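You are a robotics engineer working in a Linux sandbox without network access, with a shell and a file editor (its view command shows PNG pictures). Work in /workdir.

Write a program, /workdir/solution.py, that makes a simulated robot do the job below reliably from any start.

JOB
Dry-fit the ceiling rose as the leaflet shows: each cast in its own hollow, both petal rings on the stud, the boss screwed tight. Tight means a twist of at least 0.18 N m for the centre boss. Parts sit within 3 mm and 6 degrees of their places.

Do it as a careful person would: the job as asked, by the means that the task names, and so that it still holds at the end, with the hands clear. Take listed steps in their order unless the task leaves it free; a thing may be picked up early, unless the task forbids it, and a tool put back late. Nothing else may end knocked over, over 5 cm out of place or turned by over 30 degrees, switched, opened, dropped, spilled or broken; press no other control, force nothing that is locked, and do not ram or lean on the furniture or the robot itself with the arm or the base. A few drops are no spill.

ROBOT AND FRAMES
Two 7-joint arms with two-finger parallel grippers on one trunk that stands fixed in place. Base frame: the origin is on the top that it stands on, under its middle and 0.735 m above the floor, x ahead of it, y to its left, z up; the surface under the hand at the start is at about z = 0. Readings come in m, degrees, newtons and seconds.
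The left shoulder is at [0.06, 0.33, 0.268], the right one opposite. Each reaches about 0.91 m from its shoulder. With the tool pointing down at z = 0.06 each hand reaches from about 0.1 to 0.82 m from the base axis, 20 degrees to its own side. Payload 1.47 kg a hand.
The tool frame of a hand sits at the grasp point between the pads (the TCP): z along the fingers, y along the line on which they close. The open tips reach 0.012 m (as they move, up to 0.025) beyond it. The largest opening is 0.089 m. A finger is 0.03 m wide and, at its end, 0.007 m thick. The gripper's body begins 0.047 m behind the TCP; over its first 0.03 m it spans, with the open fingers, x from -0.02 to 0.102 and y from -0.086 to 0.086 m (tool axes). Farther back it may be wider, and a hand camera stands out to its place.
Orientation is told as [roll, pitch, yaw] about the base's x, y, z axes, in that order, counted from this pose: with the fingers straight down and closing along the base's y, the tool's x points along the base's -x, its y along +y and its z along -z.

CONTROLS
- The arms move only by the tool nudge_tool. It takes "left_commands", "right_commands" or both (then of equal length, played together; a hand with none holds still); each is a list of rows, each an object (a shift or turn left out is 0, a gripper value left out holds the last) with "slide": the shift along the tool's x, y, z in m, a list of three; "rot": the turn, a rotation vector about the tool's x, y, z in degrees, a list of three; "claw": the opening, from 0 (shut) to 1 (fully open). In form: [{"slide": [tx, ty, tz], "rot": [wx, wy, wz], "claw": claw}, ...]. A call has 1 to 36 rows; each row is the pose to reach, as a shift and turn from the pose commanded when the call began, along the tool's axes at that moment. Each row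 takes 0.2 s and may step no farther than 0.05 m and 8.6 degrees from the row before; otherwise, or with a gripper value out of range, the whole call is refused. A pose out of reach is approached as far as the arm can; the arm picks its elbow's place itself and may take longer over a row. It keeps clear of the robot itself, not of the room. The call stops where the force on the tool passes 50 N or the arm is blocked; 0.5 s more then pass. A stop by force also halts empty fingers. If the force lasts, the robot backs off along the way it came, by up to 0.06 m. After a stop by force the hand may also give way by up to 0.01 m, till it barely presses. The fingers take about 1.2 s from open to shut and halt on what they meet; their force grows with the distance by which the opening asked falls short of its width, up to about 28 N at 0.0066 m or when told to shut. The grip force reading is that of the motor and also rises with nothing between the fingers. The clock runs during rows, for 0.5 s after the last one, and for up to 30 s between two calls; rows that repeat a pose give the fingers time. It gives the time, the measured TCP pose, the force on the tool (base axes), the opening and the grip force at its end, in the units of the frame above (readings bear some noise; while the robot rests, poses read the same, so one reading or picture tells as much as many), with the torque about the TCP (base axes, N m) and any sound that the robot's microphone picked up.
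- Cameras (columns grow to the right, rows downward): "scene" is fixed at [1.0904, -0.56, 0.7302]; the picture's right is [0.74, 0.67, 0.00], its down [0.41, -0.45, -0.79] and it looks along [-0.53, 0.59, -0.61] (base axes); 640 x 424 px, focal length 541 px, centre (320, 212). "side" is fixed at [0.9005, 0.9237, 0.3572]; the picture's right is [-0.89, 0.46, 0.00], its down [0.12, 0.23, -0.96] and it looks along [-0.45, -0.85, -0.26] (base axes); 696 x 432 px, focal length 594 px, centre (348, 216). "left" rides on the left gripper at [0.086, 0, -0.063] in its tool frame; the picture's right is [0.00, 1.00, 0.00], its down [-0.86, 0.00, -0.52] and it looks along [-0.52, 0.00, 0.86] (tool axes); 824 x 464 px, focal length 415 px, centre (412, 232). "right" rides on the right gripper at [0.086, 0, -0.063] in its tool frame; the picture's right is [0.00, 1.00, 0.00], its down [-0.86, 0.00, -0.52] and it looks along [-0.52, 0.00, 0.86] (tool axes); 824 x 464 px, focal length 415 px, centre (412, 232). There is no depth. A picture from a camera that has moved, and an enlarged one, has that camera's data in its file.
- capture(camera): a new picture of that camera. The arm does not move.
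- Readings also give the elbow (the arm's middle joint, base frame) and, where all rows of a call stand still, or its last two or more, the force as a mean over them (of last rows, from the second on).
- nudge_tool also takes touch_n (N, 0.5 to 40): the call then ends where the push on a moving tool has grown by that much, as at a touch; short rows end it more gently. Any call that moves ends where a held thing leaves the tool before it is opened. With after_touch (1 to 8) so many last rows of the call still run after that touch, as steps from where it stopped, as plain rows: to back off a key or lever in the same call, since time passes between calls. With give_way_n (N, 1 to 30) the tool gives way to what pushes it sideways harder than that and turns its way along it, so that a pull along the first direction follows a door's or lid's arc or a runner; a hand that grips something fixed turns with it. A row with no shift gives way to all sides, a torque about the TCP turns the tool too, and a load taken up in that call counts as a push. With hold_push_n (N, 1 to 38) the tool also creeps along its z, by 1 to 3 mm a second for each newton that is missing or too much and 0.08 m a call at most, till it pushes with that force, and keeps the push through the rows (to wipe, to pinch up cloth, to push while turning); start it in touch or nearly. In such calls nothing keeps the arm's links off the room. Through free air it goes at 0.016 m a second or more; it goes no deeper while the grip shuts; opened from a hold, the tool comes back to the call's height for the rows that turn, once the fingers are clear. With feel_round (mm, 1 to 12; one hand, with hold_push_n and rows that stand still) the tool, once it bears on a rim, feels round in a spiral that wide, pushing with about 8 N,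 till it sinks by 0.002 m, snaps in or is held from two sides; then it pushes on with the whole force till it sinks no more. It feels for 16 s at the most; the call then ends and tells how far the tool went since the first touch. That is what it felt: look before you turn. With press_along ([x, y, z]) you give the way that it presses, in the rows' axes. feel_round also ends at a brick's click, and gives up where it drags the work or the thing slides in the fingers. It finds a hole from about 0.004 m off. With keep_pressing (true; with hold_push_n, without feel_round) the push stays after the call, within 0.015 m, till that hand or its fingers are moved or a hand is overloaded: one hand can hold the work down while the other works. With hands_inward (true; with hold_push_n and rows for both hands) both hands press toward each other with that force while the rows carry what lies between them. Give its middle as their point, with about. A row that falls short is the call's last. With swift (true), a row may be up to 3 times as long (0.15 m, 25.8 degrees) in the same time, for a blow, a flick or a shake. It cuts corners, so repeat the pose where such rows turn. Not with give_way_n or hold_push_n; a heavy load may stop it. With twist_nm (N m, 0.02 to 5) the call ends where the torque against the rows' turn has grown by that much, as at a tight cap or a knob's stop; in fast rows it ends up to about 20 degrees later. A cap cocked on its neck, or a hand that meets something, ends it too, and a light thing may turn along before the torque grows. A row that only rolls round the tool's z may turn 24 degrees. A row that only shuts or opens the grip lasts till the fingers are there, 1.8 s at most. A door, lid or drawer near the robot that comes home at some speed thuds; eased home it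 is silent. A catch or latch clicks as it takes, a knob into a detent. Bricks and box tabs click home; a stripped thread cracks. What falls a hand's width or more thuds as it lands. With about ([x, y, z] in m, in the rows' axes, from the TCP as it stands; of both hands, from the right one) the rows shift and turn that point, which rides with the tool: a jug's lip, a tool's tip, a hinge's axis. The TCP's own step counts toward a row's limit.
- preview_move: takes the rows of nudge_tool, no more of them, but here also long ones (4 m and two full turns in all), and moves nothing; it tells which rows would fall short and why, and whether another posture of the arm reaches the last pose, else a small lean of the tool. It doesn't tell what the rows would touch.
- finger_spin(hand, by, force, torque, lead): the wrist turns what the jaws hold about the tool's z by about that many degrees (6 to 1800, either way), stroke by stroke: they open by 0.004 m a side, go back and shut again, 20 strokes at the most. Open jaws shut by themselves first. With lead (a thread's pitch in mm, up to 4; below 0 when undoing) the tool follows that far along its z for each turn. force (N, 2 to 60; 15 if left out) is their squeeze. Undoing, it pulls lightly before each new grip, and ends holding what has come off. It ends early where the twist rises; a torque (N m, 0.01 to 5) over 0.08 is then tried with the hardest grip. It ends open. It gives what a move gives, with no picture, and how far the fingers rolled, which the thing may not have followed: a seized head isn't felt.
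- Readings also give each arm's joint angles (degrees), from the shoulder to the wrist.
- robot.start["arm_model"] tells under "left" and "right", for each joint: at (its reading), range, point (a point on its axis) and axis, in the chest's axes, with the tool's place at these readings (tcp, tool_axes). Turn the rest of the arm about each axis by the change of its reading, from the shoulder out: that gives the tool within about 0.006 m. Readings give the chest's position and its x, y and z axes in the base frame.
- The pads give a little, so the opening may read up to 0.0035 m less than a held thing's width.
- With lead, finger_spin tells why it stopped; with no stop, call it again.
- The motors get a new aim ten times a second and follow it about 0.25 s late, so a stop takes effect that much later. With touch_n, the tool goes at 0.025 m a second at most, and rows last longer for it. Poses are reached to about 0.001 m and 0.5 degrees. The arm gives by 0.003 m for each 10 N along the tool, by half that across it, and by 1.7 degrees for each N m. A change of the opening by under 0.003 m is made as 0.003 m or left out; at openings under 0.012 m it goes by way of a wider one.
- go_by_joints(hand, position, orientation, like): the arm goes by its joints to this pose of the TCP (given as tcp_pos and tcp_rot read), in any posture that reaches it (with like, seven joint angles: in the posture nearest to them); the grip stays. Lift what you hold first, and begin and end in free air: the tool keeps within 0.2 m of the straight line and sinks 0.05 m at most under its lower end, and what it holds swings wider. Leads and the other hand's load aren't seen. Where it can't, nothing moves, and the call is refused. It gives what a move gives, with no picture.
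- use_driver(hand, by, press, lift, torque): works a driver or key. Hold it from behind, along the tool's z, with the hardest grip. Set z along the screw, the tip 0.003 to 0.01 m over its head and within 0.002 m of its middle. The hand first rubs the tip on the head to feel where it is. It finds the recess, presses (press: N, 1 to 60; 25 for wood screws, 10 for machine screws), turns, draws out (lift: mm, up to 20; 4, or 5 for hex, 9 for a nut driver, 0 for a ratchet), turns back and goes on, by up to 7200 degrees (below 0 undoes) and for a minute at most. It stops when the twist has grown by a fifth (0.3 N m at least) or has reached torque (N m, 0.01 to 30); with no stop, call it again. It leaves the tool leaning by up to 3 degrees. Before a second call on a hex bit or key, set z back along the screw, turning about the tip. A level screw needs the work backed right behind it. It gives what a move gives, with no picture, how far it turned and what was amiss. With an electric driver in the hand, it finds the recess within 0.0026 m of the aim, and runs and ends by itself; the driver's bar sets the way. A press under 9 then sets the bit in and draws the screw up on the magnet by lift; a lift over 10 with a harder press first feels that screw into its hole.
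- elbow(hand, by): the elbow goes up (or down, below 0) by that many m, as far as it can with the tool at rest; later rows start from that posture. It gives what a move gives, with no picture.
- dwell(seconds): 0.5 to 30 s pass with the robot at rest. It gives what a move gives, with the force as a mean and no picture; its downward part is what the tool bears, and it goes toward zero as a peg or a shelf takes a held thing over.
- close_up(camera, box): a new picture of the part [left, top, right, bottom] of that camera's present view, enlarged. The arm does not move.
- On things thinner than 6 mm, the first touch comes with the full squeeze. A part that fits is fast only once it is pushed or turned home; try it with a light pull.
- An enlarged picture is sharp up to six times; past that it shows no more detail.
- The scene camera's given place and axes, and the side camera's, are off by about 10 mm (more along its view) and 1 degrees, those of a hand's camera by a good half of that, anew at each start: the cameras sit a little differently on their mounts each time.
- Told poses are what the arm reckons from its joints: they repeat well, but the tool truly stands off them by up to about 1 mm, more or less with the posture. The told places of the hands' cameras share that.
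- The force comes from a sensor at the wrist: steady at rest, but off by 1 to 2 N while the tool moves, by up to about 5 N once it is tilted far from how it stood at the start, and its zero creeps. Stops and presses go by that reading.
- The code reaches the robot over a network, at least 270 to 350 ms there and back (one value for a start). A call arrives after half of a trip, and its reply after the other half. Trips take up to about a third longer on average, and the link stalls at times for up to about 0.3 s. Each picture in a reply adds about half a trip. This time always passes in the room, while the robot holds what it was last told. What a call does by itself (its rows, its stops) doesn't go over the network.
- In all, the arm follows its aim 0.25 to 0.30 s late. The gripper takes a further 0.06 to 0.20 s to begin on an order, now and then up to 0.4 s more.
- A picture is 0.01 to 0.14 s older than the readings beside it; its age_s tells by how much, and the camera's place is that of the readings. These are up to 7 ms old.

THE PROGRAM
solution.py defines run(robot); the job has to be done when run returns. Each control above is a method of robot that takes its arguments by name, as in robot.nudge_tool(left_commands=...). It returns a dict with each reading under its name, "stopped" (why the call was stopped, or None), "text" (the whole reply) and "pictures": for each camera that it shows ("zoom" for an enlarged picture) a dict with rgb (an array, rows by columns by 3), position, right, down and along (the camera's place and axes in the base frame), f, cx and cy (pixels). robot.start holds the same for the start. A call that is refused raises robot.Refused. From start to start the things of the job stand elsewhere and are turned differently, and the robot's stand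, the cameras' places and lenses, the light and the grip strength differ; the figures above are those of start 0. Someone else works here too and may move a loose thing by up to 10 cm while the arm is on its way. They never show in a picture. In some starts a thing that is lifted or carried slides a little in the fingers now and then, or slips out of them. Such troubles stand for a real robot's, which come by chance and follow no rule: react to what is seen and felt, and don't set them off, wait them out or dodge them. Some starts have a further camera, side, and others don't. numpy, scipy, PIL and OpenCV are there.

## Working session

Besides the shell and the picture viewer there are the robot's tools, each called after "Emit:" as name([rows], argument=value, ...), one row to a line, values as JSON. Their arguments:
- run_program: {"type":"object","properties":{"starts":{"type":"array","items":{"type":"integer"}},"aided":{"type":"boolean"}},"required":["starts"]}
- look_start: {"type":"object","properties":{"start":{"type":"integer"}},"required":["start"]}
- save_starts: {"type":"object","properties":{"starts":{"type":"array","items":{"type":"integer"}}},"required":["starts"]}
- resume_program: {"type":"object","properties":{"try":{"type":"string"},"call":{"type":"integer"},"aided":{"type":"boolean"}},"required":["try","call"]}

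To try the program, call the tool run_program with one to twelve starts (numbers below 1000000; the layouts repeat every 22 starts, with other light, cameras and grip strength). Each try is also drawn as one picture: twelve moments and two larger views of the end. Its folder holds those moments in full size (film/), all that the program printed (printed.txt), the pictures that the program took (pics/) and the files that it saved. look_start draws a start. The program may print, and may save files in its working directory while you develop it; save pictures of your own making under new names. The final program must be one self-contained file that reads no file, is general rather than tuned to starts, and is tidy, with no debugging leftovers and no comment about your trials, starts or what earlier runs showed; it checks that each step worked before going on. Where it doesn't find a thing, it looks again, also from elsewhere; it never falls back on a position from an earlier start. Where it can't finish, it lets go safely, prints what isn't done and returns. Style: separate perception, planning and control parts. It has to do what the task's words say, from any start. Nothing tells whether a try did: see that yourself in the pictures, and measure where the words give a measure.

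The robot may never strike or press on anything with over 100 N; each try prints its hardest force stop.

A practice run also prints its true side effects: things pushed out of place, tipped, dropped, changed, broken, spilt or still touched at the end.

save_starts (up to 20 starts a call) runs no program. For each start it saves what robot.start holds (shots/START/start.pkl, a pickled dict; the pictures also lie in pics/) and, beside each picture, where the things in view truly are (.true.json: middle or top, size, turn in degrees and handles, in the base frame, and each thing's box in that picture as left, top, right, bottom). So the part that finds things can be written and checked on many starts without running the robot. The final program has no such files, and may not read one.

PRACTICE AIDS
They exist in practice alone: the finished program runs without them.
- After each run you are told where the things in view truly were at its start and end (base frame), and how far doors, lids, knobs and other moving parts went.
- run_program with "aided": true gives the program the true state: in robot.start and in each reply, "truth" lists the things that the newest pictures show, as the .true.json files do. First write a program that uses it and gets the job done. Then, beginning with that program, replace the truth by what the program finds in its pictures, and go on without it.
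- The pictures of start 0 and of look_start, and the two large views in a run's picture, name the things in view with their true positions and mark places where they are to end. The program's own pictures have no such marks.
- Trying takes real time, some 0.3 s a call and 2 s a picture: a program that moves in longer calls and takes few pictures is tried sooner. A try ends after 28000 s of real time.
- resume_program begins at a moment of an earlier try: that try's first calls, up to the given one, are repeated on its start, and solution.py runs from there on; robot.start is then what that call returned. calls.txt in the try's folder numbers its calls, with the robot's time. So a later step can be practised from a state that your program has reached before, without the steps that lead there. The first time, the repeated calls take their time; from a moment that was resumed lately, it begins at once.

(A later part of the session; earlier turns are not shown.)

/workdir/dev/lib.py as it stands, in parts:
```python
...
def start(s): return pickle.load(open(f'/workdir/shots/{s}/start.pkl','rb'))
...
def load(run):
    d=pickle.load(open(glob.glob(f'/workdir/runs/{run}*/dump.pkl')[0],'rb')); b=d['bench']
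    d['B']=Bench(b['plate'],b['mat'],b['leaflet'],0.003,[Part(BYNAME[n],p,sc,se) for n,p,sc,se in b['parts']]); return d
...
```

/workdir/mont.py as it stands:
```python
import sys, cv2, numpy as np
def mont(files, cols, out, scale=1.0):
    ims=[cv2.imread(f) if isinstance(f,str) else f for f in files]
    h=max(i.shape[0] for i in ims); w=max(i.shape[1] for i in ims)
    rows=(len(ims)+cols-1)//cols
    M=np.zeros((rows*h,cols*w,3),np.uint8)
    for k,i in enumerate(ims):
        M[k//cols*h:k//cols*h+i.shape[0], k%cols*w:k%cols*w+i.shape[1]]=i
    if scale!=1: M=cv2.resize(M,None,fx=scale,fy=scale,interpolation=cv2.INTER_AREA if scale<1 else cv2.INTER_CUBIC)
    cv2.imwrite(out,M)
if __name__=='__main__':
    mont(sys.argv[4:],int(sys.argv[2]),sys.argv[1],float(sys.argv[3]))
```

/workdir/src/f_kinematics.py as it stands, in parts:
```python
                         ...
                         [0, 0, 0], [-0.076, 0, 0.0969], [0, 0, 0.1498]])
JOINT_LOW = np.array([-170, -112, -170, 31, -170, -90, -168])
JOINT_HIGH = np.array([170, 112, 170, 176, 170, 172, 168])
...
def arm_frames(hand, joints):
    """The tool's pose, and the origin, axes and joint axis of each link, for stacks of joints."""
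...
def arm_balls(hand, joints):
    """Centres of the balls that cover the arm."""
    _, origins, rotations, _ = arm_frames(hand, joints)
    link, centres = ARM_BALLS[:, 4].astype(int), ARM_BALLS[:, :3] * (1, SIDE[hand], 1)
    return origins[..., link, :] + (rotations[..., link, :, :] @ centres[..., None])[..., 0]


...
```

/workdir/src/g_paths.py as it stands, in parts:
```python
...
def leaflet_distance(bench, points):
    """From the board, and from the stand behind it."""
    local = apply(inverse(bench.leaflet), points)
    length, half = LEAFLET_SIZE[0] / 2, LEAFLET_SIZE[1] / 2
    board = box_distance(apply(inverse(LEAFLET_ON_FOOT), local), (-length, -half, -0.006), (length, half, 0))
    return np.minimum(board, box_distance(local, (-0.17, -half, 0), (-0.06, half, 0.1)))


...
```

```bash
cd /workdir; cat src/j_control.py src/k_job.py dev/hooks.py dev/lib.py; cat runs/010_start0/log.txt; cat runs/010_start11/log.txt
```

```text
# ======================================================================================
# Control
# ======================================================================================

class Hitch(Exception):
    """A step did not work as planned."""


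class Hands:
    """The robot's controls, in terms of poses, with its latest readings."""

    def __init__(self, robot):
        self.robot, self.readings = robot, robot.start
        self.mount_error = {hand: np.eye(4) for hand in HANDS}

    def joints(self, hand):
        return np.array(self.readings[f"{hand}_joint angles"], float)

    def tool(self, hand):
        turned = Rotation.from_euler("xyz", self.readings[f"{hand}_tcp_rot"], degrees=True)
        return make_pose(self.readings[f"{hand}_tcp_pos"], turned.as_matrix() @ TOOL_DOWN)

    def opening(self, hand):
        return self.readings[f"{hand}_opening"]

    def call(self, control, **arguments):
        """Use a control; tell why it stopped early, if it did."""
        try:
            self.readings = getattr(self.robot, control)(**arguments)
        except self.robot.Refused as refusal:
            raise Hitch(f"{control} was refused: {refusal}") from None
        return self.readings["stopped"]

    def look(self, camera, box=None):
        """A view from a camera, or an enlarged one of a box in its picture."""
        if box is None:
            picture = self.robot.capture(camera=camera)["pictures"][camera]
        else:
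            picture = self.robot.close_up(camera=camera, box=[int(edge) for edge in box])["pictures"]["zoom"]
        if camera not in HANDS:
            return View(picture)
        return View(picture, self.mount_error[camera], self.tool(camera), self.opening(camera))

    def go(self, hand, joints):
        tool = tool_pose(hand, joints)
        orientation = Rotation.from_matrix(tool[:3, :3] @ TOOL_DOWN).as_euler("xyz", degrees=True)
        return self.call("go_by_joints", hand=hand, position=tool[:3, 3].tolist(),
                         orientation=orientation.tolist(), like=joints.tolist())


# ======================================================================================
# The job
# ======================================================================================

class Job:
    def __init__(self, robot):
        self.hands = Hands(robot)
        self.bench = None
        self.active = None

    def reach(self, hand):
        """What the arm can do once the other one, if it is at work, has made way."""
        other = other_hand(hand)
        other_joints = self.hands.joints(other)
        if self.active == other:
            other_joints = Reach(self.bench, other, other_joints, self.hands.joints(hand)).parked()
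        return Reach(self.bench, hand, self.hands.joints(hand), other_joints)

    def go(self, hand, goal, load=None):
        """Bring an arm to a posture through free air."""
        if self.active == other_hand(hand):
            self.go(self.active, self.reach(self.active).parked())
        self.active, barred = hand, []
        for _ in range(4):
            path = Router(self.reach(hand), self.hands.opening(hand), load).route(goal, barred)
            if path is None:
                break
            for joints in path:
                start = self.hands.joints(hand)
                try:
                    stop = self.hands.go(hand, joints)
                except Hitch:
                    barred.append((start, joints))
                    break
                if stop:
                    raise Hitch(f"the {hand} arm was stopped: {stop}")
            else:
                return
        raise Hitch(f"the {hand} arm found no way")

    def look_from(self, hand, postures):
        """A view from the first of these postures that the arm gets to, or None."""
        for joints in postures[:3]:
            try:
                self.go(hand, joints)
                return self.hands.look(hand)
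            except Hitch:
                continue
        return None

    def calibrate(self, hand):
        """Learn the hand camera's true mount, and the plate's place, from views of the plate."""
        tried, sights = [], []
        while len(sights) < 4 and len(tried) < 8:
            view = self.look_from(hand, plate_views(self.reach(hand), tried))
            if view is None:
                break
            tried.append(view)
            fit = find_plate(view, self.bench.plate, 0.06)
            if fit is not None:
                sights.append((view, fit))
        if len(sights) < 3:
            return []
        self.hands.mount_error[hand], self.bench.plate = calibrate_camera(sights)
        for view in tried:
            view.pose = view.told @ self.hands.mount_error[hand]
        return tried

    def get_bearings(self):
        """Find the fixtures and calibrate both hands' cameras; return the views taken for it."""
        scene = View(self.hands.readings["pictures"]["scene"])
        self.bench = bench = first_impression(scene)
        rough_plate = bench.plate
        first = min(HANDS, key=lambda hand: np.linalg.norm(self.hands.tool(hand)[:2, 3] - bench.plate[:2, 3]))
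        views = self.calibrate(first)
        correction = bench.plate @ inverse(rough_plate)
        scene.pose, bench.leaflet = correction @ scene.pose, correction @ bench.leaflet
        bench.mat, bench.doubt = find_mat(views, bench.plate), 0.02
        facing = self.look_from(first, leaflet_views(self.reach(first)))
        bench.leaflet = find_leaflet([*views, facing or scene], bench.mat)
        bench.doubt = 0.003
        self.facing = facing
        return views + self.calibrate(other_hand(first))
# development only: logging of calls and pictures
import pickle, time, sys
LOG=open('log.txt','w',buffering=1); T0=time.time(); SHOTS=[]
np.set_printoptions(precision=4,suppress=True,linewidth=200)
def log(*a): print('[%4.0f]'%(time.time()-T0),*a,file=LOG)
_call=Hands.call
def call(self,control,**kw):
    hand=kw.get('hand') or ('left' if 'left_commands' in kw else 'right'); t0=self.readings['time']
    try: r=_call(self,control,**kw)
    except Hitch as e: log('   REFUSED',control,hand,e,np.round(kw.get('like',0))); raise
    R=self.readings; x=''
    if 'like' in kw: x='dq %s err %s'%(np.round(self.joints(hand)-kw['like'])[:3],np.round((self.tool(hand)[:3,3]-kw['position'])*1000,1))
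    else: x=str({k:(v if not k.endswith('commands') else (len(v),np.round(v[-1].get('slide',0),4).tolist(),v[-1].get('claw'))) for k,v in kw.items()})
    log('   #%d'%self.robot_calls(),control[:5],hand[0],'%.1fs'%(R['time']-t0),np.round(self.joints(hand)).astype(int).tolist(),R[hand+'_tcp_pos'],'op',R[hand+'_opening'],R[hand+'_grip_force'],'F',R[hand+'_force'],x,r or '')
    if control=='finger_spin' or 'feel_round' in kw or 'sound' in R['text'] or 'hear' in R['text']: log('      TEXT',R['text'].replace('\n',' | ')[:500])
    return r
NC=[0]
def robot_calls(self): NC[0]+=1; return NC[0]
Hands.call=call; Hands.robot_calls=robot_calls
_vi=View.__init__
def vi(self,picture,mount_error=np.eye(4),tool=None,opening=FULL_OPENING):
    _vi(self,picture,mount_error,tool,opening); self.id=len(SHOTS)
    p={k:v for k,v in picture.items() if k!='rgb'}; p['png']=cv2.imencode('.jpg',picture['rgb'],[cv2.IMWRITE_JPEG_QUALITY,97,cv2.IMWRITE_JPEG_SAMPLING_FACTOR,cv2.IMWRITE_JPEG_SAMPLING_FACTOR_444])[1]
    SHOTS.append(dict(picture=p,mount=mount_error,tool=tool,opening=opening))
View.__init__=vi
_look=Hands.look
def look(self,camera,box=None):
    v=_look(self,camera,box); SHOTS[v.id]['cam']=camera; log('   #%d'%self.robot_calls(),'view',v.id,camera,box); return v
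Hands.look=look
def dump(job,**kw):
    b=job.bench
    pickle.dump(dict(shots=SHOTS,mount=job.hands.mount_error,joints={h:job.hands.joints(h) for h in HANDS},bench=b and dict(plate=b.plate,mat=b.mat,leaflet=b.leaflet,parts=[(p.shape.name,p.pose,p.score,p.seat) for p in b.parts]),**kw),open('dump.pkl','wb'))
import sys, glob, pickle, time, json
sys.path.insert(0,'/workdir'); sys.path.insert(0,'/workdir/dev')
for _f in sorted(glob.glob('/workdir/src/[a-z]_*.py')): exec(compile(open(_f).read(),_f,'exec'))
from mont import mont
np.set_printoptions(precision=4,suppress=True,linewidth=170)
def start(s): return pickle.load(open(f'/workdir/shots/{s}/start.pkl','rb'))
def canvas(v,g=0.7): return np.ascontiguousarray((255*(v.levels[0][...,::-1].clip(0,255)/255.)**g).astype('u1'))
def draw(im,v,shape,pose,col=None,k=1,off=(0,0),r=1):
    e=shape.edges(pose,v.eye); P=apply(pose,e.points); uv=v.project(P)[0]; ok=v.shows(P)
    for u,c,t in zip(uv[ok],e.contrast[ok],e.trust[ok]):
        cc=col or ((0,255,0) if abs(c)>.3 and t==1 else (0,255,255) if abs(c)>.3 else (255,0,255))
        cv2.circle(im,tuple(np.round(((u-off+.5)*k-.5)*16).astype(int)),int(r*16),cc,-1,cv2.LINE_AA,4)
    return im
def crop(v,shape,pose,size=300,half=None,dr=True):
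    c,d=v.project(apply(pose,shape.middle[None])); c=c[0]; h=(half or shape.radius*1.25)*v.f/d[0]
    k=size/2/h; off=c-h
    M=np.array([[k,0,(-off[0]+.5)*k-.5],[0,k,(-off[1]+.5)*k-.5]])
    im=cv2.warpAffine(canvas(v),M,(size,size),flags=cv2.INTER_CUBIC)
    return draw(im,v,shape,pose,k=k,off=off,r=0.8) if dr else im
def label(im,t,y=14): cv2.putText(im,t,(3,y),0,0.45,(0,255,255),1,cv2.LINE_AA); return im
BYNAME={s.name:s for s in SEATS}
def load(run):
    d=pickle.load(open(glob.glob(f'/workdir/runs/{run}*/dump.pkl')[0],'rb')); b=d['bench']
    d['B']=Bench(b['plate'],b['mat'],b['leaflet'],0.003,[Part(BYNAME[n],p,sc,se) for n,p,sc,se in b['parts']]); return d
def getview(d,k):
    s=d['shots'][k]; p=dict(s['picture']); p['rgb']=cv2.imdecode(p['png'],1)
    v=View(p,d['mount'].get(s.get('cam'),np.eye(4)),s['tool'],s['opening']); v.id=k; return v
[   1]    #1 go_by r 2.0s [46, 8, 5, 103, -1, 69, -109] [0.387, 0.0689, 0.2549] op 0.0887 0.2 F [-0.4, -0.1, -0.3] dq [-5.  0.  5.] err [-0.5  0.4  0.2] 
[   2]    #2 view 1 right None
[   3]    #3 go_by r 3.6s [44, 35, 0, 64, 0, 81, -16] [0.5156, 0.1151, 0.2545] op 0.0887 0.1 F [-0.2, 0.1, 0.0] dq [-0.  0.  0.] err [-0.5 -0.2 -0.2] 
[   5]    #4 view 2 right None
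[   6]    #5 go_by r 3.9s [53, 14, -4, 95, -21, 72, 96] [0.4728, 0.0368, 0.2712] op 0.0887 0.1 F [-0.1, 0.2, 0.1] dq [ 3. -0. -4.] err [ 0.1 -0.1 -0.3] 
[   7]    #6 view 3 right None
[   8]    #7 go_by r 3.0s [45, 37, 0, 57, -6, 107, 164] [0.4707, 0.0372, 0.2724] op 0.0887 0.1 F [-0.2, 0.0, -0.2] dq [ 0. -0. -0.] err [0.1 0.7 0.9] 
[   9]    #8 view 4 right None
[  11]    #9 go_by r 4.9s [35, 8, 3, 77, 8, 106, 40] [0.3972, -0.0211, 0.4048] op 0.0887 0.0 F [0.1, -0.2, -0.1] dq [-3.  0.  3.] err [-0.3 -0.  -0.3] 
[  12]    #10 view 5 right None
[  16]    #11 go_by r 4.7s [-24, -24, -1, 106, 0, 99, 0] [0.3598, -0.469, 0.4379] op 0.0887 0.1 F [-0.2, -0.1, 0.1] dq [ 1.  0. -1.] err [ 0.7  0.5 -0.1] 
[  17]    #12 go_by l 2.8s [23, 9, 2, 102, -1, 69, 84] [0.5346, 0.116, 0.2542] op 0.0887 0.1 F [-0.2, 0.1, 0.1] dq [-1.  0.  2.] err [-0.  -0.5 -0.5] 
[  18]    #13 view 6 left None
[  19]    #14 go_by l 3.5s [34, 27, 1, 76, 0, 77, -5] [0.5583, -0.0183, 0.2543] op 0.0887 0.0 F [-0.2, 0.3, 0.2] dq [-0.  0.  1.] err [-0.1 -0.1 -0.4] 
[  20]    #15 view 7 left None
[  21]    #16 go_by l 3.5s [41, 5, 3, 106, 0, 68, -96] [0.4212, -0.0184, 0.2548] op 0.0887 0.0 F [-0.1, 0.1, 0.0] dq [-3. -0.  3.] err [-0.4 -0.2  0.1] 
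[  22]    #17 view 8 left None
[  23]    #18 go_by l 3.1s [30, 28, 3, 71, 4, 102, -167] [0.4887, 0.0402, 0.2716] op 0.0887 0.0 F [-0.4, 0.0, 0.0] dq [-2. -0.  3.] err [0.2 0.5 0.1] 
[  24]    #19 view 9 left None
[  24] plate [0.4902 0.0394 0.0265] -0.028881668241005437 leaflet [ 0.2883 -0.0113  0.    ] -1.1228166198519904
[  24] left [-1.4738  2.1164  6.8    -0.6914 -0.1741 -0.0564] (np.float64(-168.0), np.float64(168.0))
[  24] right [ 2.4965  3.6045 -3.7107  0.3111 -0.5913 -0.0314] (np.float64(-168.0), np.float64(168.0))
[  27]    #20 go_by l 5.3s [68, 46, 2, 49, 8, 78, -52] [0.2809, -0.3344, 0.2515] op 0.0887 0.1 F [0.0, 0.3, 0.2] dq [-1.  0.  2.] err [ 0.1 -0.2  0.4] 
[  28]    #21 view 10 left None
[  30]    #22 go_by l 3.8s [-5, 15, 0, 97, 1, 56, -6] [0.653, 0.3777, 0.2506] op 0.0887 0.2 F [-0.2, 0.1, 0.0] dq [ 0.  0. -0.] err [ 0.3 -0.9 -0.5] 
[  31]    #23 view 11 left None
[  32]    #24 go_by l 2.9s [60, 30, 1, 84, -2, 34, 3] [0.4114, -0.308, 0.2507] op 0.0887 0.2 F [-0.3, 0.1, -0.1] dq [-1.  0.  1.] err [ 0.1 -1.  -0.4] 
[  33]    #25 view 12 left None
[  34]    #26 go_by l 3.3s [-12, 27, -1, 79, -8, 66, 50] [0.6767, 0.4994, 0.2503] op 0.0887 0.1 F [-0.2, 0.2, 0.1] dq [ 1.  0. -1.] err [ 0.1  0.9 -0.8] 
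[  35]    #27 view 13 left None
[  36]    #28 go_by l 2.4s [20, 36, -1, 70, -32, 72, 89] [0.7214, 0.2132, 0.2501] op 0.0887 0.0 F [-0.1, -0.2, 0.1] dq [ 1.  0. -1.] err [ 0.  -1.4 -1. ] 
[  37]    #29 view 14 left None
[  38]    #30 go_by l 3.3s [-24, -25, -1, 106, 0, 98, 0] [0.3586, 0.4694, 0.4371] op 0.0887 0.0 F [-0.1, 0.2, -0.1] dq [ 1. -0. -1.] err [-0.5 -0.1 -0.9] 
[  40]    #31 go_by r 4.6s [-19, 45, 1, 49, 20, 109, -135] [0.6262, -0.4221, 0.2512] op 0.0887 0.1 F [0.0, 0.3, 0.2] dq [-1. -0.  1.] err [-0.3 -0.2  0.1] 
[  41]    #32 view 15 right None
[  43]    #33 go_by r 4.0s [63, 35, 3, 72, 28, 57, -67] [0.2833, 0.3455, 0.2508] op 0.0887 0.0 F [0.1, 0.4, 0.3] dq [-2.  0.  3.] err [-0.1 -0.4 -0.3] 
[  43]    #34 view 16 right None
[  45]    #35 go_by r 3.6s [50, 41, 0, 62, 13, 79, -28] [0.4433, 0.2009, 0.216] op 0.0887 0.0 F [-0.1, -0.1, 0.0] dq [ 1.  0. -1.] err [-0.4  0.9 -0.1] 
[  46]    #36 go_by r 1.6s [59, 53, 2, 46, 10, 53, -24] [0.4297, 0.382, 0.2506] op 0.0887 0.0 F [-0.2, 0.5, 0.0] dq [-1.  0.  2.] err [-1.  -0.1 -0.5] 
[  47]    #37 view 17 right None
[  47]    #38 go_by r 2.7s [60, 42, 3, 65, 6, 44, -16] [0.4122, 0.3577, 0.2508] op 0.0887 0.0 F [0.0, 0.4, 0.3] dq [-1.  0.  1.] err [-0.6  0.5 -0.3] 
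[  48]    #39 go_by r 2.1s [64, 8, 0, 117, -5, 25, 8] [0.3286, 0.2177, 0.2508] op 0.0887 0.1 F [-0.1, 0.5, 0.6] dq [ 0.  0. -0.] err [-0.1  0.  -0.3] 
[  49]    #40 view 18 right None
[  51]    #41 go_by r 2.9s [3, 23, 0, 86, -5, 61, 25] [0.6889, -0.3164, 0.2509] op 0.0887 0.0 F [0.2, 0.2, 0.1] dq [ 0.  0. -0.] err [ 0.4 -0.8 -0.2] 
[  51]    #42 view 19 right None
[  52]    #43 go_by r 3.3s [46, -66, 2, 164, -30, 82, 92] [0.2699, -0.2726, 0.2508] op 0.0887 0.0 F [0.0, 0.1, -0.3] dq [-3.  0.  2.] err [ 0.1  0.  -0.3] 
[  54]    #44 view 20 right None
[  55]    #45 go_by r 3.0s [43, -61, -1, 157, -28, 85, 84] [0.2779, -0.2847, 0.2759] op 0.0887 0.1 F [-0.1, 0.1, -0.1] dq [ 68. -37.  -1.] err [ -81.2  184.8 -162.1] stopped (right hand): the arm was blocked (upper arm on something outside); the commanded pose is now the measured one
[   2]    #1 go_by l 2.8s [37, 12, 1, 110, 48, 36, -76] [0.5119, -0.1047, 0.2566] op 0.0888 0.0 F [-0.1, -0.1, -0.2] dq [-1.  0.  1.] err [-0.1  0.6 -0.7] 
[   2]    #2 view 1 left None
[   3]    #3 go_by l 3.0s [50, 30, 3, 72, -2, 78, -147] [0.4425, -0.1557, 0.2541] op 0.0888 0.0 F [-0.7, -0.2, -0.2] dq [-2. -0.  3.] err [ 0.1  0.1 -0.6] 
[   5]    #4 view 2 left None
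[   7]    #5 go_by l 6.2s [56, 46, -3, 47, -19, 82, 76] [0.5282, -0.1855, 0.2719] op 0.0888 0.0 F [0.0, 0.1, -0.3] dq [ 1.  0. -3.] err [0.4 0.3 0.4] 
[   8]    #6 view 3 left None
[   9]    #7 go_by l 2.5s [42, 38, -1, 60, 1, 83, 121] [0.5422, -0.0979, 0.254] op 0.0888 0.0 F [-0.3, 0.1, -0.1] dq [ 1.  0. -1.] err [ 0.4  0.5 -0.7] 
[   9]    #8 view 4 left None
[  13]    #9 go_by l 6.0s [-24, -24, -1, 106, 0, 99, 0] [0.3586, 0.4698, 0.438] op 0.0888 0.1 F [-0.1, 0.1, -0.5] dq [ 1. -0. -1.] err [-0.5  0.3  0. ] 
[  15]    #10 go_by r 1.6s [9, 47, -102, 74, 50, 110, 102] [0.4121, -0.7083, 0.392] op 0.0888 0.0 F [0.1, -0.1, 0.0] dq [-1.  1. -1.] err [ 0.1 -0.5  0.5] 
[  17]    #11 go_by r 3.1s [39, 38, -2, 63, -28, 109, 135] [0.5447, -0.1103, 0.2575] op 0.0888 0.1 F [0.0, -0.6, 0.0] dq [ 1. -0. -2.] err [-0.4  0.   0.2] 
[  17]    #12 view 5 right None
[  19]    #13 go_by r 3.9s [12, 20, 3, 87, -1, 73, 14] [0.6201, -0.1914, 0.2545] op 0.0888 0.1 F [-0.2, 0.0, 0.0] dq [-2. -0.  3.] err [-0.  -0.  -0.2] 
[  20]    #14 view 6 right None
[  21]    #15 go_by r 3.4s [21, 6, 6, 105, 0, 68, -73] [0.5147, -0.1037, 0.2551] op 0.0888 0.1 F [-0.2, -0.1, 0.1] dq [-5. -0.  6.] err [-0.6 -0.3  0.4] 
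[  22]    #16 view 7 right None
[  23]    #17 go_by r 3.4s [14, 21, 0, 81, 5, 98, -166] [0.5296, -0.1915, 0.271] op 0.0888 0.1 F [-0.1, -0.2, 0.1] dq [-0.  0.  0.] err [ 0.4 -0.1 -0.5] 
[  24]    #18 view 8 right None
[  25] plate [ 0.5304 -0.1919  0.0265] -44.597251577091335 leaflet [ 0.4554 -0.4277  0.    ] 43.90796525759099
[  25] left [ 4.0636  4.3034 -2.9903  0.322   0.4006  0.1672] (np.float64(-168.0), np.float64(168.0))
[  25] right [ 0.022   8.5083 -2.3544 -0.0489 -0.2264 -0.0073] (np.float64(-168.0), np.float64(168.0))
[  27]    #19 go_by r 4.6s [62, -5, 2, 120, 12, 63, -81] [0.2218, 0.097, 0.2507] op 0.0888 0.1 F [-0.2, -0.4, 0.0] dq [-2.  0.  2.] err [-0.3 -0.1 -0.4] 
[  28]    #20 view 9 right None
[  29]    #21 go_by r 2.8s [19, 38, 1, 62, 3, 69, -21] [0.7085, -0.0819, 0.2506] op 0.0888 0.1 F [-0.5, 0.0, 0.3] dq [-1. -0.  1.] err [ 0.6 -0.8 -0.5] 
[  31]    #22 view 10 right None
[  31]    #23 go_by r 2.0s [8, 50, -1, 51, 10, 49, -18] [0.8495, -0.21, 0.2507] op 0.0888 0.1 F [-0.5, -0.5, 0.0] dq [ 0.  0. -1.] err [-0.5  0.4 -0.4] 
[  32]    #24 view 11 right None
[  33]    #25 go_by r 3.5s [47, -11, 2, 137, -11, 23, 17] [0.4043, 0.0465, 0.2512] op 0.0888 0.0 F [-0.3, -0.2, 0.1] dq [-1.  0.  2.] err [-0.3 -0.   0.1] 
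[  35]    #26 view 12 right None
[  36]    #27 go_by r 2.8s [-5, 30, 0, 83, -25, 44, 49] [0.7617, -0.4465, 0.2509] op 0.0888 0.0 F [0.3, -0.2, -0.2] dq [ 0.  0. -0.] err [ 0.3 -1.4 -0.2] 
[  37]    #28 view 13 right None
[  37]    #29 go_by r 3.0s [-8, 17, -1, 98, -34, 59, 87] [0.6318, -0.5239, 0.2506] op 0.0888 0.0 F [0.2, -0.1, 0.0] dq [ 1. -0. -1.] err [-0.2  0.2 -0.5] 
[  38]    #30 view 14 right None
[  40]    #31 go_by r 3.3s [-24, -24, 0, 106, 0, 98, 0] [0.3593, -0.4695, 0.4373] op 0.0888 0.1 F [-0.1, 0.0, -0.1] dq [ 1. -0. -0.] err [ 0.2 -0.  -0.7] 
[  41]    #32 go_by l 3.0s [74, -57, 1, 167, 19, 44, -36] [0.1065, 0.0183, 0.2506] op 0.0888 0.0 F [-1.0, 0.3, 0.3] dq [-0.  0.  1.] err [-0.2 -0.  -0.5] 
[  42]    #33 view 15 left None
[  44]    #34 go_by l 3.5s [53, 38, 0, 71, -4, 26, 2] [0.5384, -0.311, 0.2995] op 0.0888 0.1 F [0.0, 0.2, 0.0] dq [-0.  0.  0.] err [ 0.6 -0.4 -0.6] 
[  44]    #35 go_by l 1.8s [47, 70, -1, 33, -10, 27, 14] [0.6737, -0.3046, 0.2233] op 0.0888 0.1 F [-0.3, 0.2, -0.3] dq [ 0.  1. -1.] err [0.1 0.2 0.2] 
[  45]    #36 view 16 left None
[  47]    #37 go_by l 3.7s [56, -34, 2, 137, -12, 43, 24] [0.3089, -0.0225, 0.3838] op 0.0888 0.2 F [-0.3, 0.2, 0.3] dq [-3. -0.  2.] err [-0.5 -0.4 -0.1] 
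[  48]    #38 go_by l 1.8s [61, -70, 1, 171, -13, 50, 28] [0.2215, 0.0976, 0.2507] op 0.0888 0.1 F [-0.4, 0.5, 0.2] dq [-1. -1.  1.] err [-0.4  0.3 -0.4] 
[  49]    #39 view 17 left None
[  50]    #40 go_by l 3.2s [-24, -24, -1, 106, 0, 99, 0] [0.3592, 0.4698, 0.4384] op 0.0888 0.1 F [-0.6, 0.4, 0.0] dq [ 1. -0. -1.] err [0.1 0.3 0.4] 
[  51]    #41 view 18 scene None
```

```bash
cd /workdir; ls runs/010_start0 runs/010_start0/film; cat runs/010_start0/printed.txt | tail -20; tail -5 runs/010_start0/calls.txt
```

```text
runs/010_start0:
calls.txt
dump.pkl
film
film.png
log.txt
pics
printed.txt
solution.py

runs/010_start0/film:
00_0s.png
01_6s.png
02_13s.png
03_25s.png
04_32s.png
05_40s.png
06_47s.png
07_53s.png
08_61s.png
09_75s.png
10_81s.png
11_84s.png
Traceback (most recent call last):
  File "solution.py", line 14, in run
    job.go(job.active,job.reach(job.active).parked()); job.hands.look('scene')
    ~~~~~~^^^^^^^^^^^^^^^^^^^^^^^^^^^^^^^^^^^^^^^^^^^
  File "/workdir/src/k_job.py", line 38, in go
    raise Hitch(f"the {hand} arm was stopped: {stop}")
<run_path>.Hitch: the right arm was stopped: stopped (right hand): the arm was blocked (upper arm on something outside); the commanded pose is now the measured one
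41 77.5 s go_by_joints
42 77.8 s capture
43 80.8 s go_by_joints
44 81.2 s capture
45 83.8 s go_by_joints
```

View /workdir/runs/010_start0/film.png

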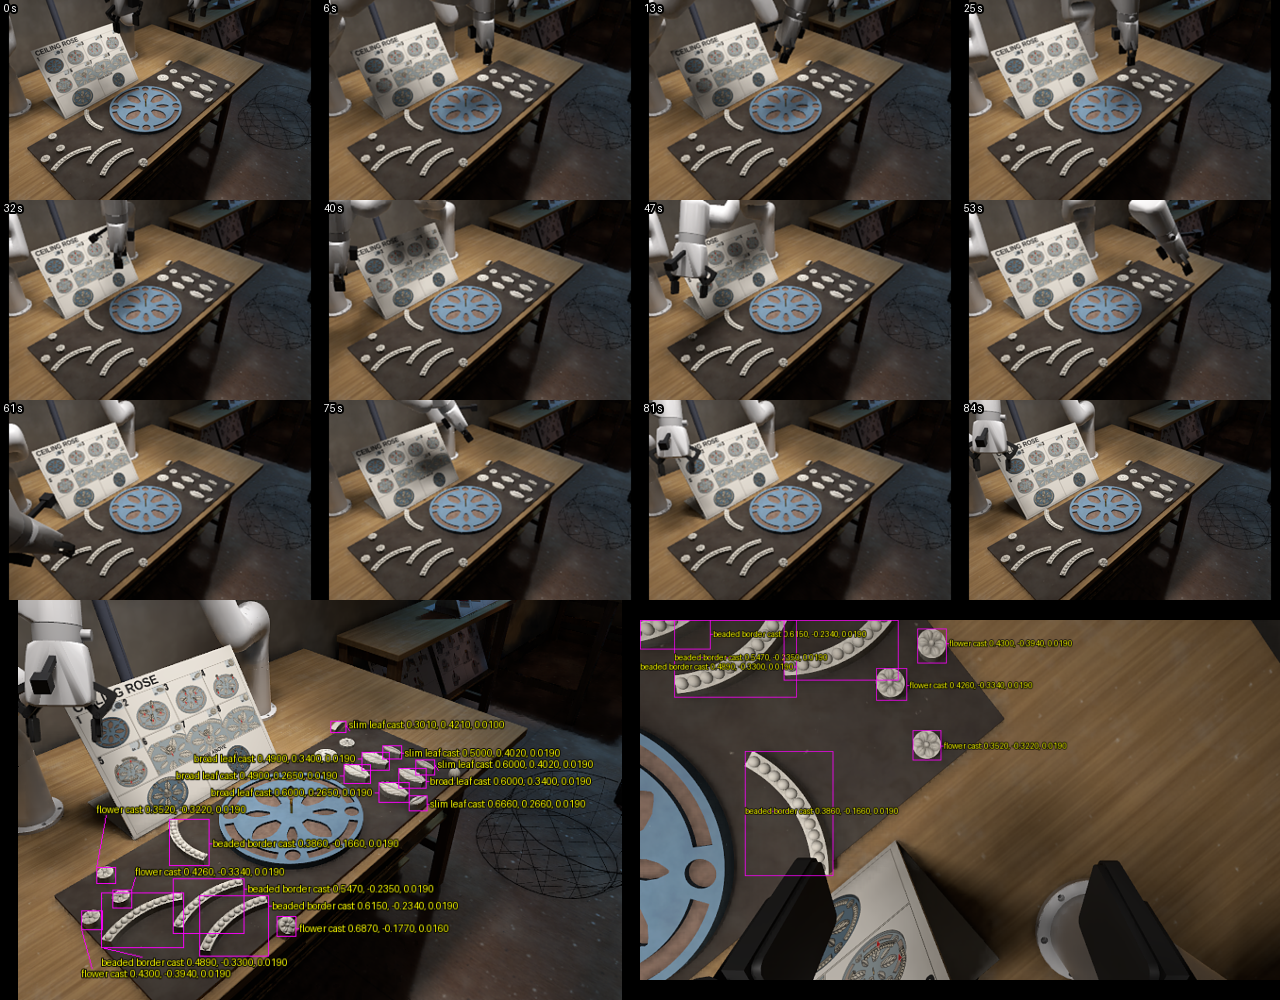

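```bash
cd /workdir; cat > dev/t9.py <<'E'
exec(open('/workdir/dev/lib.py').read())
d=load('010_start0'); B=d['B']
for q in ([46,-66,2,164,-30,82,92],[43,-61,-1,157,-28,85,84],[74,-57,1,167,19,44,-36]):
    q=np.array(q,float); c=arm_balls('right',q)
    g=leaflet_distance(B,c)-ARM_BALLS[:,3]
    print(q,'minx',(c[:,0]-ARM_BALLS[:,3]).min(), 'leaflet gaps by link',[round(g[ARM_BALLS[:,4]==l].min(),3) for l in range(6)])
    print(arm_frames('right',q)[1])
E
python3 dev/t9.py
```

```text
[ 46. -66.   2. 164. -30.  82.  92.] minx -0.17846467353990808 leaflet gaps by link [np.float64(0.074), np.float64(0.078), np.float64(0.303), np.float64(0.234), np.float64(0.199), np.float64(0.092)]
[[ 0.06   -0.33    0.268 ]
 [ 0.06   -0.33    0.268 ]
 [-0.1259 -0.5225  0.3872]
 [-0.1124 -0.5059  0.4351]
 [ 0.1265 -0.25    0.4641]
 [ 0.1265 -0.25    0.4641]
 [ 0.2127 -0.2246  0.3799]]
[ 43. -61.  -1. 157. -28.  85.  84.] minx -0.17402260994986252 leaflet gaps by link [np.float64(0.073), np.float64(0.072), np.float64(0.299), np.float64(0.249), np.float64(0.232), np.float64(0.127)]
[[ 0.06   -0.33    0.268 ]
 [ 0.06   -0.33    0.268 ]
 [-0.1274 -0.5048  0.41  ]
 [-0.1082 -0.4881  0.456 ]
 [ 0.1494 -0.2528  0.4972]
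 [ 0.1494 -0.2528  0.4972]
 [ 0.2325 -0.232   0.4088]]
[ 74. -57.   1. 167.  19.  44. -36.] minx -0.09098034469140275 leaflet gaps by link [np.float64(0.077), np.float64(0.114), np.float64(0.299), np.float64(0.208), np.float64(0.102), np.float64(0.062)]
[[ 0.06   -0.33    0.268 ]
 [ 0.06   -0.33    0.268 ]
 [-0.0077 -0.5662  0.4276]
 [-0.0007 -0.5385  0.4716]
 [ 0.0927 -0.2028  0.4272]
 [ 0.0927 -0.2028  0.4272]
 [ 0.1191 -0.0949  0.374 ]]
```

View /workdir/start0/pics/000_side.png

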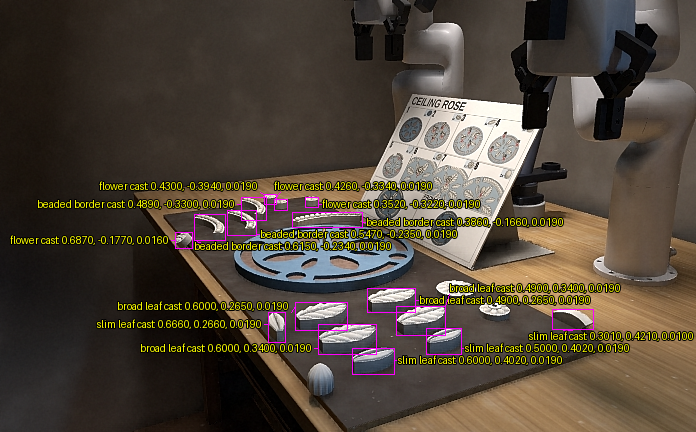

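```bash
cd /workdir; sed -i 's/^JOINT_LOW = np.array(\[-170, -112, -170, 31, -170, -90, -168\])/JOINT_LOW = np.array([-170, -36, -170, 31, -170, -90, -168])  # leaning far back, the elbow might meet a wall/' src/f_kinematics.py; grep -n JOINT_LOW src/f_kinematics.py | head -1
python3 - <<'E'
import pickle
for s in range(22):
    d=pickle.load(open(f'/workdir/shots/{s}/start.pkl','rb'))
    print(s,[round(x) for x in d['left_joint angles']],[round(x) for x in d['right_joint angles']],list(d['pictures']))
E
```

```text
10:JOINT_LOW = np.array([-170, -36, -170, 31, -170, -90, -168])  # leaning far back, the elbow might meet a wall
0 [-63, -21, 34, 125, 12, 74, 145] [45, 5, 4, 90, 0, 85, -130] ['scene', 'right', 'left', 'side']
1 [-83, -14, 64, 114, 13, 73, 156] [37, -12, 2, 115, 0, 77, -142] ['scene', 'right', 'left', 'side']
2 [69, -26, -59, 122, -23, 73, -160] [40, -8, 2, 108, 0, 80, -139] ['scene', 'right', 'left', 'side']
3 [-112, -22, 43, 118, 15, 79, 106] [26, 8, 14, 96, -2, 76, -140] ['scene', 'right', 'left', 'side']
4 [61, -31, -24, 125, -12, 84, -138] [46, -16, -8, 115, -2, 80, -141] ['scene', 'right', 'left', 'side']
5 [-54, -35, 42, 129, 23, 79, 157] [26, -2, 5, 113, 0, 70, -148] ['scene', 'right', 'left', 'side']
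6 [47, -10, -19, 118, -3, 71, -150] [86, -39, -54, 116, -30, 90, -140] ['scene', 'right', 'left', 'side']
7 [36, -38, -20, 131, -12, 86, -159] [80, -8, -36, 114, -5, 73, -134] ['scene', 'right', 'left', 'side']
8 [-20, -31, 1, 131, 0, 80, 160] [18, 13, 20, 88, -5, 79, -141] ['scene', 'right', 'left', 'side']
9 [39, -18, -15, 124, -5, 74, -154] [51, -18, -13, 121, -4, 77, -141] ['scene', 'right', 'left', 'side']
10 [2, -9, -17, 120, -3, 68, 166] [26, 6, 12, 104, -1, 70, -142] ['scene', 'right', 'left', 'side']
11 [50, -18, -12, 118, -4, 80, -141] [18, 60, -101, 99, 58, 95, 95] ['scene', 'right', 'left', 'side']
12 [55, -49, -31, 130, -23, 94, -149] [37, -8, 4, 116, 1, 73, -140] ['scene', 'right', 'left', 'side']
13 [79, 64, -125, 119, 49, 104, 127] [38, -8, 3, 108, 1, 80, -139] ['scene', 'right', 'left', 'side']
14 [-24, -12, 9, 126, 2, 66, 164] [38, -11, 1, 113, 0, 78, -141] ['scene', 'right', 'left', 'side']
15 [58, -38, -32, 122, -19, 91, -148] [39, -12, -1, 118, 0, 74, -141] ['scene', 'right', 'left', 'side']
16 [-40, -13, 23, 116, 5, 75, 162] [49, -2, -17, 114, -1, 68, -148] ['scene', 'right', 'left', 'side']
17 [81, -49, -45, 126, -32, 92, -134] [36, -8, 4, 112, 1, 76, -139] ['scene', 'right', 'left', 'side']
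18 [51, -34, -30, 132, -16, 78, -151] [29, 5, 9, 102, -1, 73, -142] ['scene', 'right', 'left', 'side']
19 [76, -49, -40, 123, -29, 97, -137] [41, -10, -1, 107, 0, 83, -140] ['scene', 'right', 'left', 'side']
20 [36, -6, -6, 117, -1, 69, -150] [71, -19, -108, 97, -18, 78, 146] ['scene', 'right', 'left', 'side']
21 [63, -31, -55, 123, -26, 77, -161] [26, 7, 14, 92, -2, 81, -140] ['scene', 'right', 'left', 'side']
```

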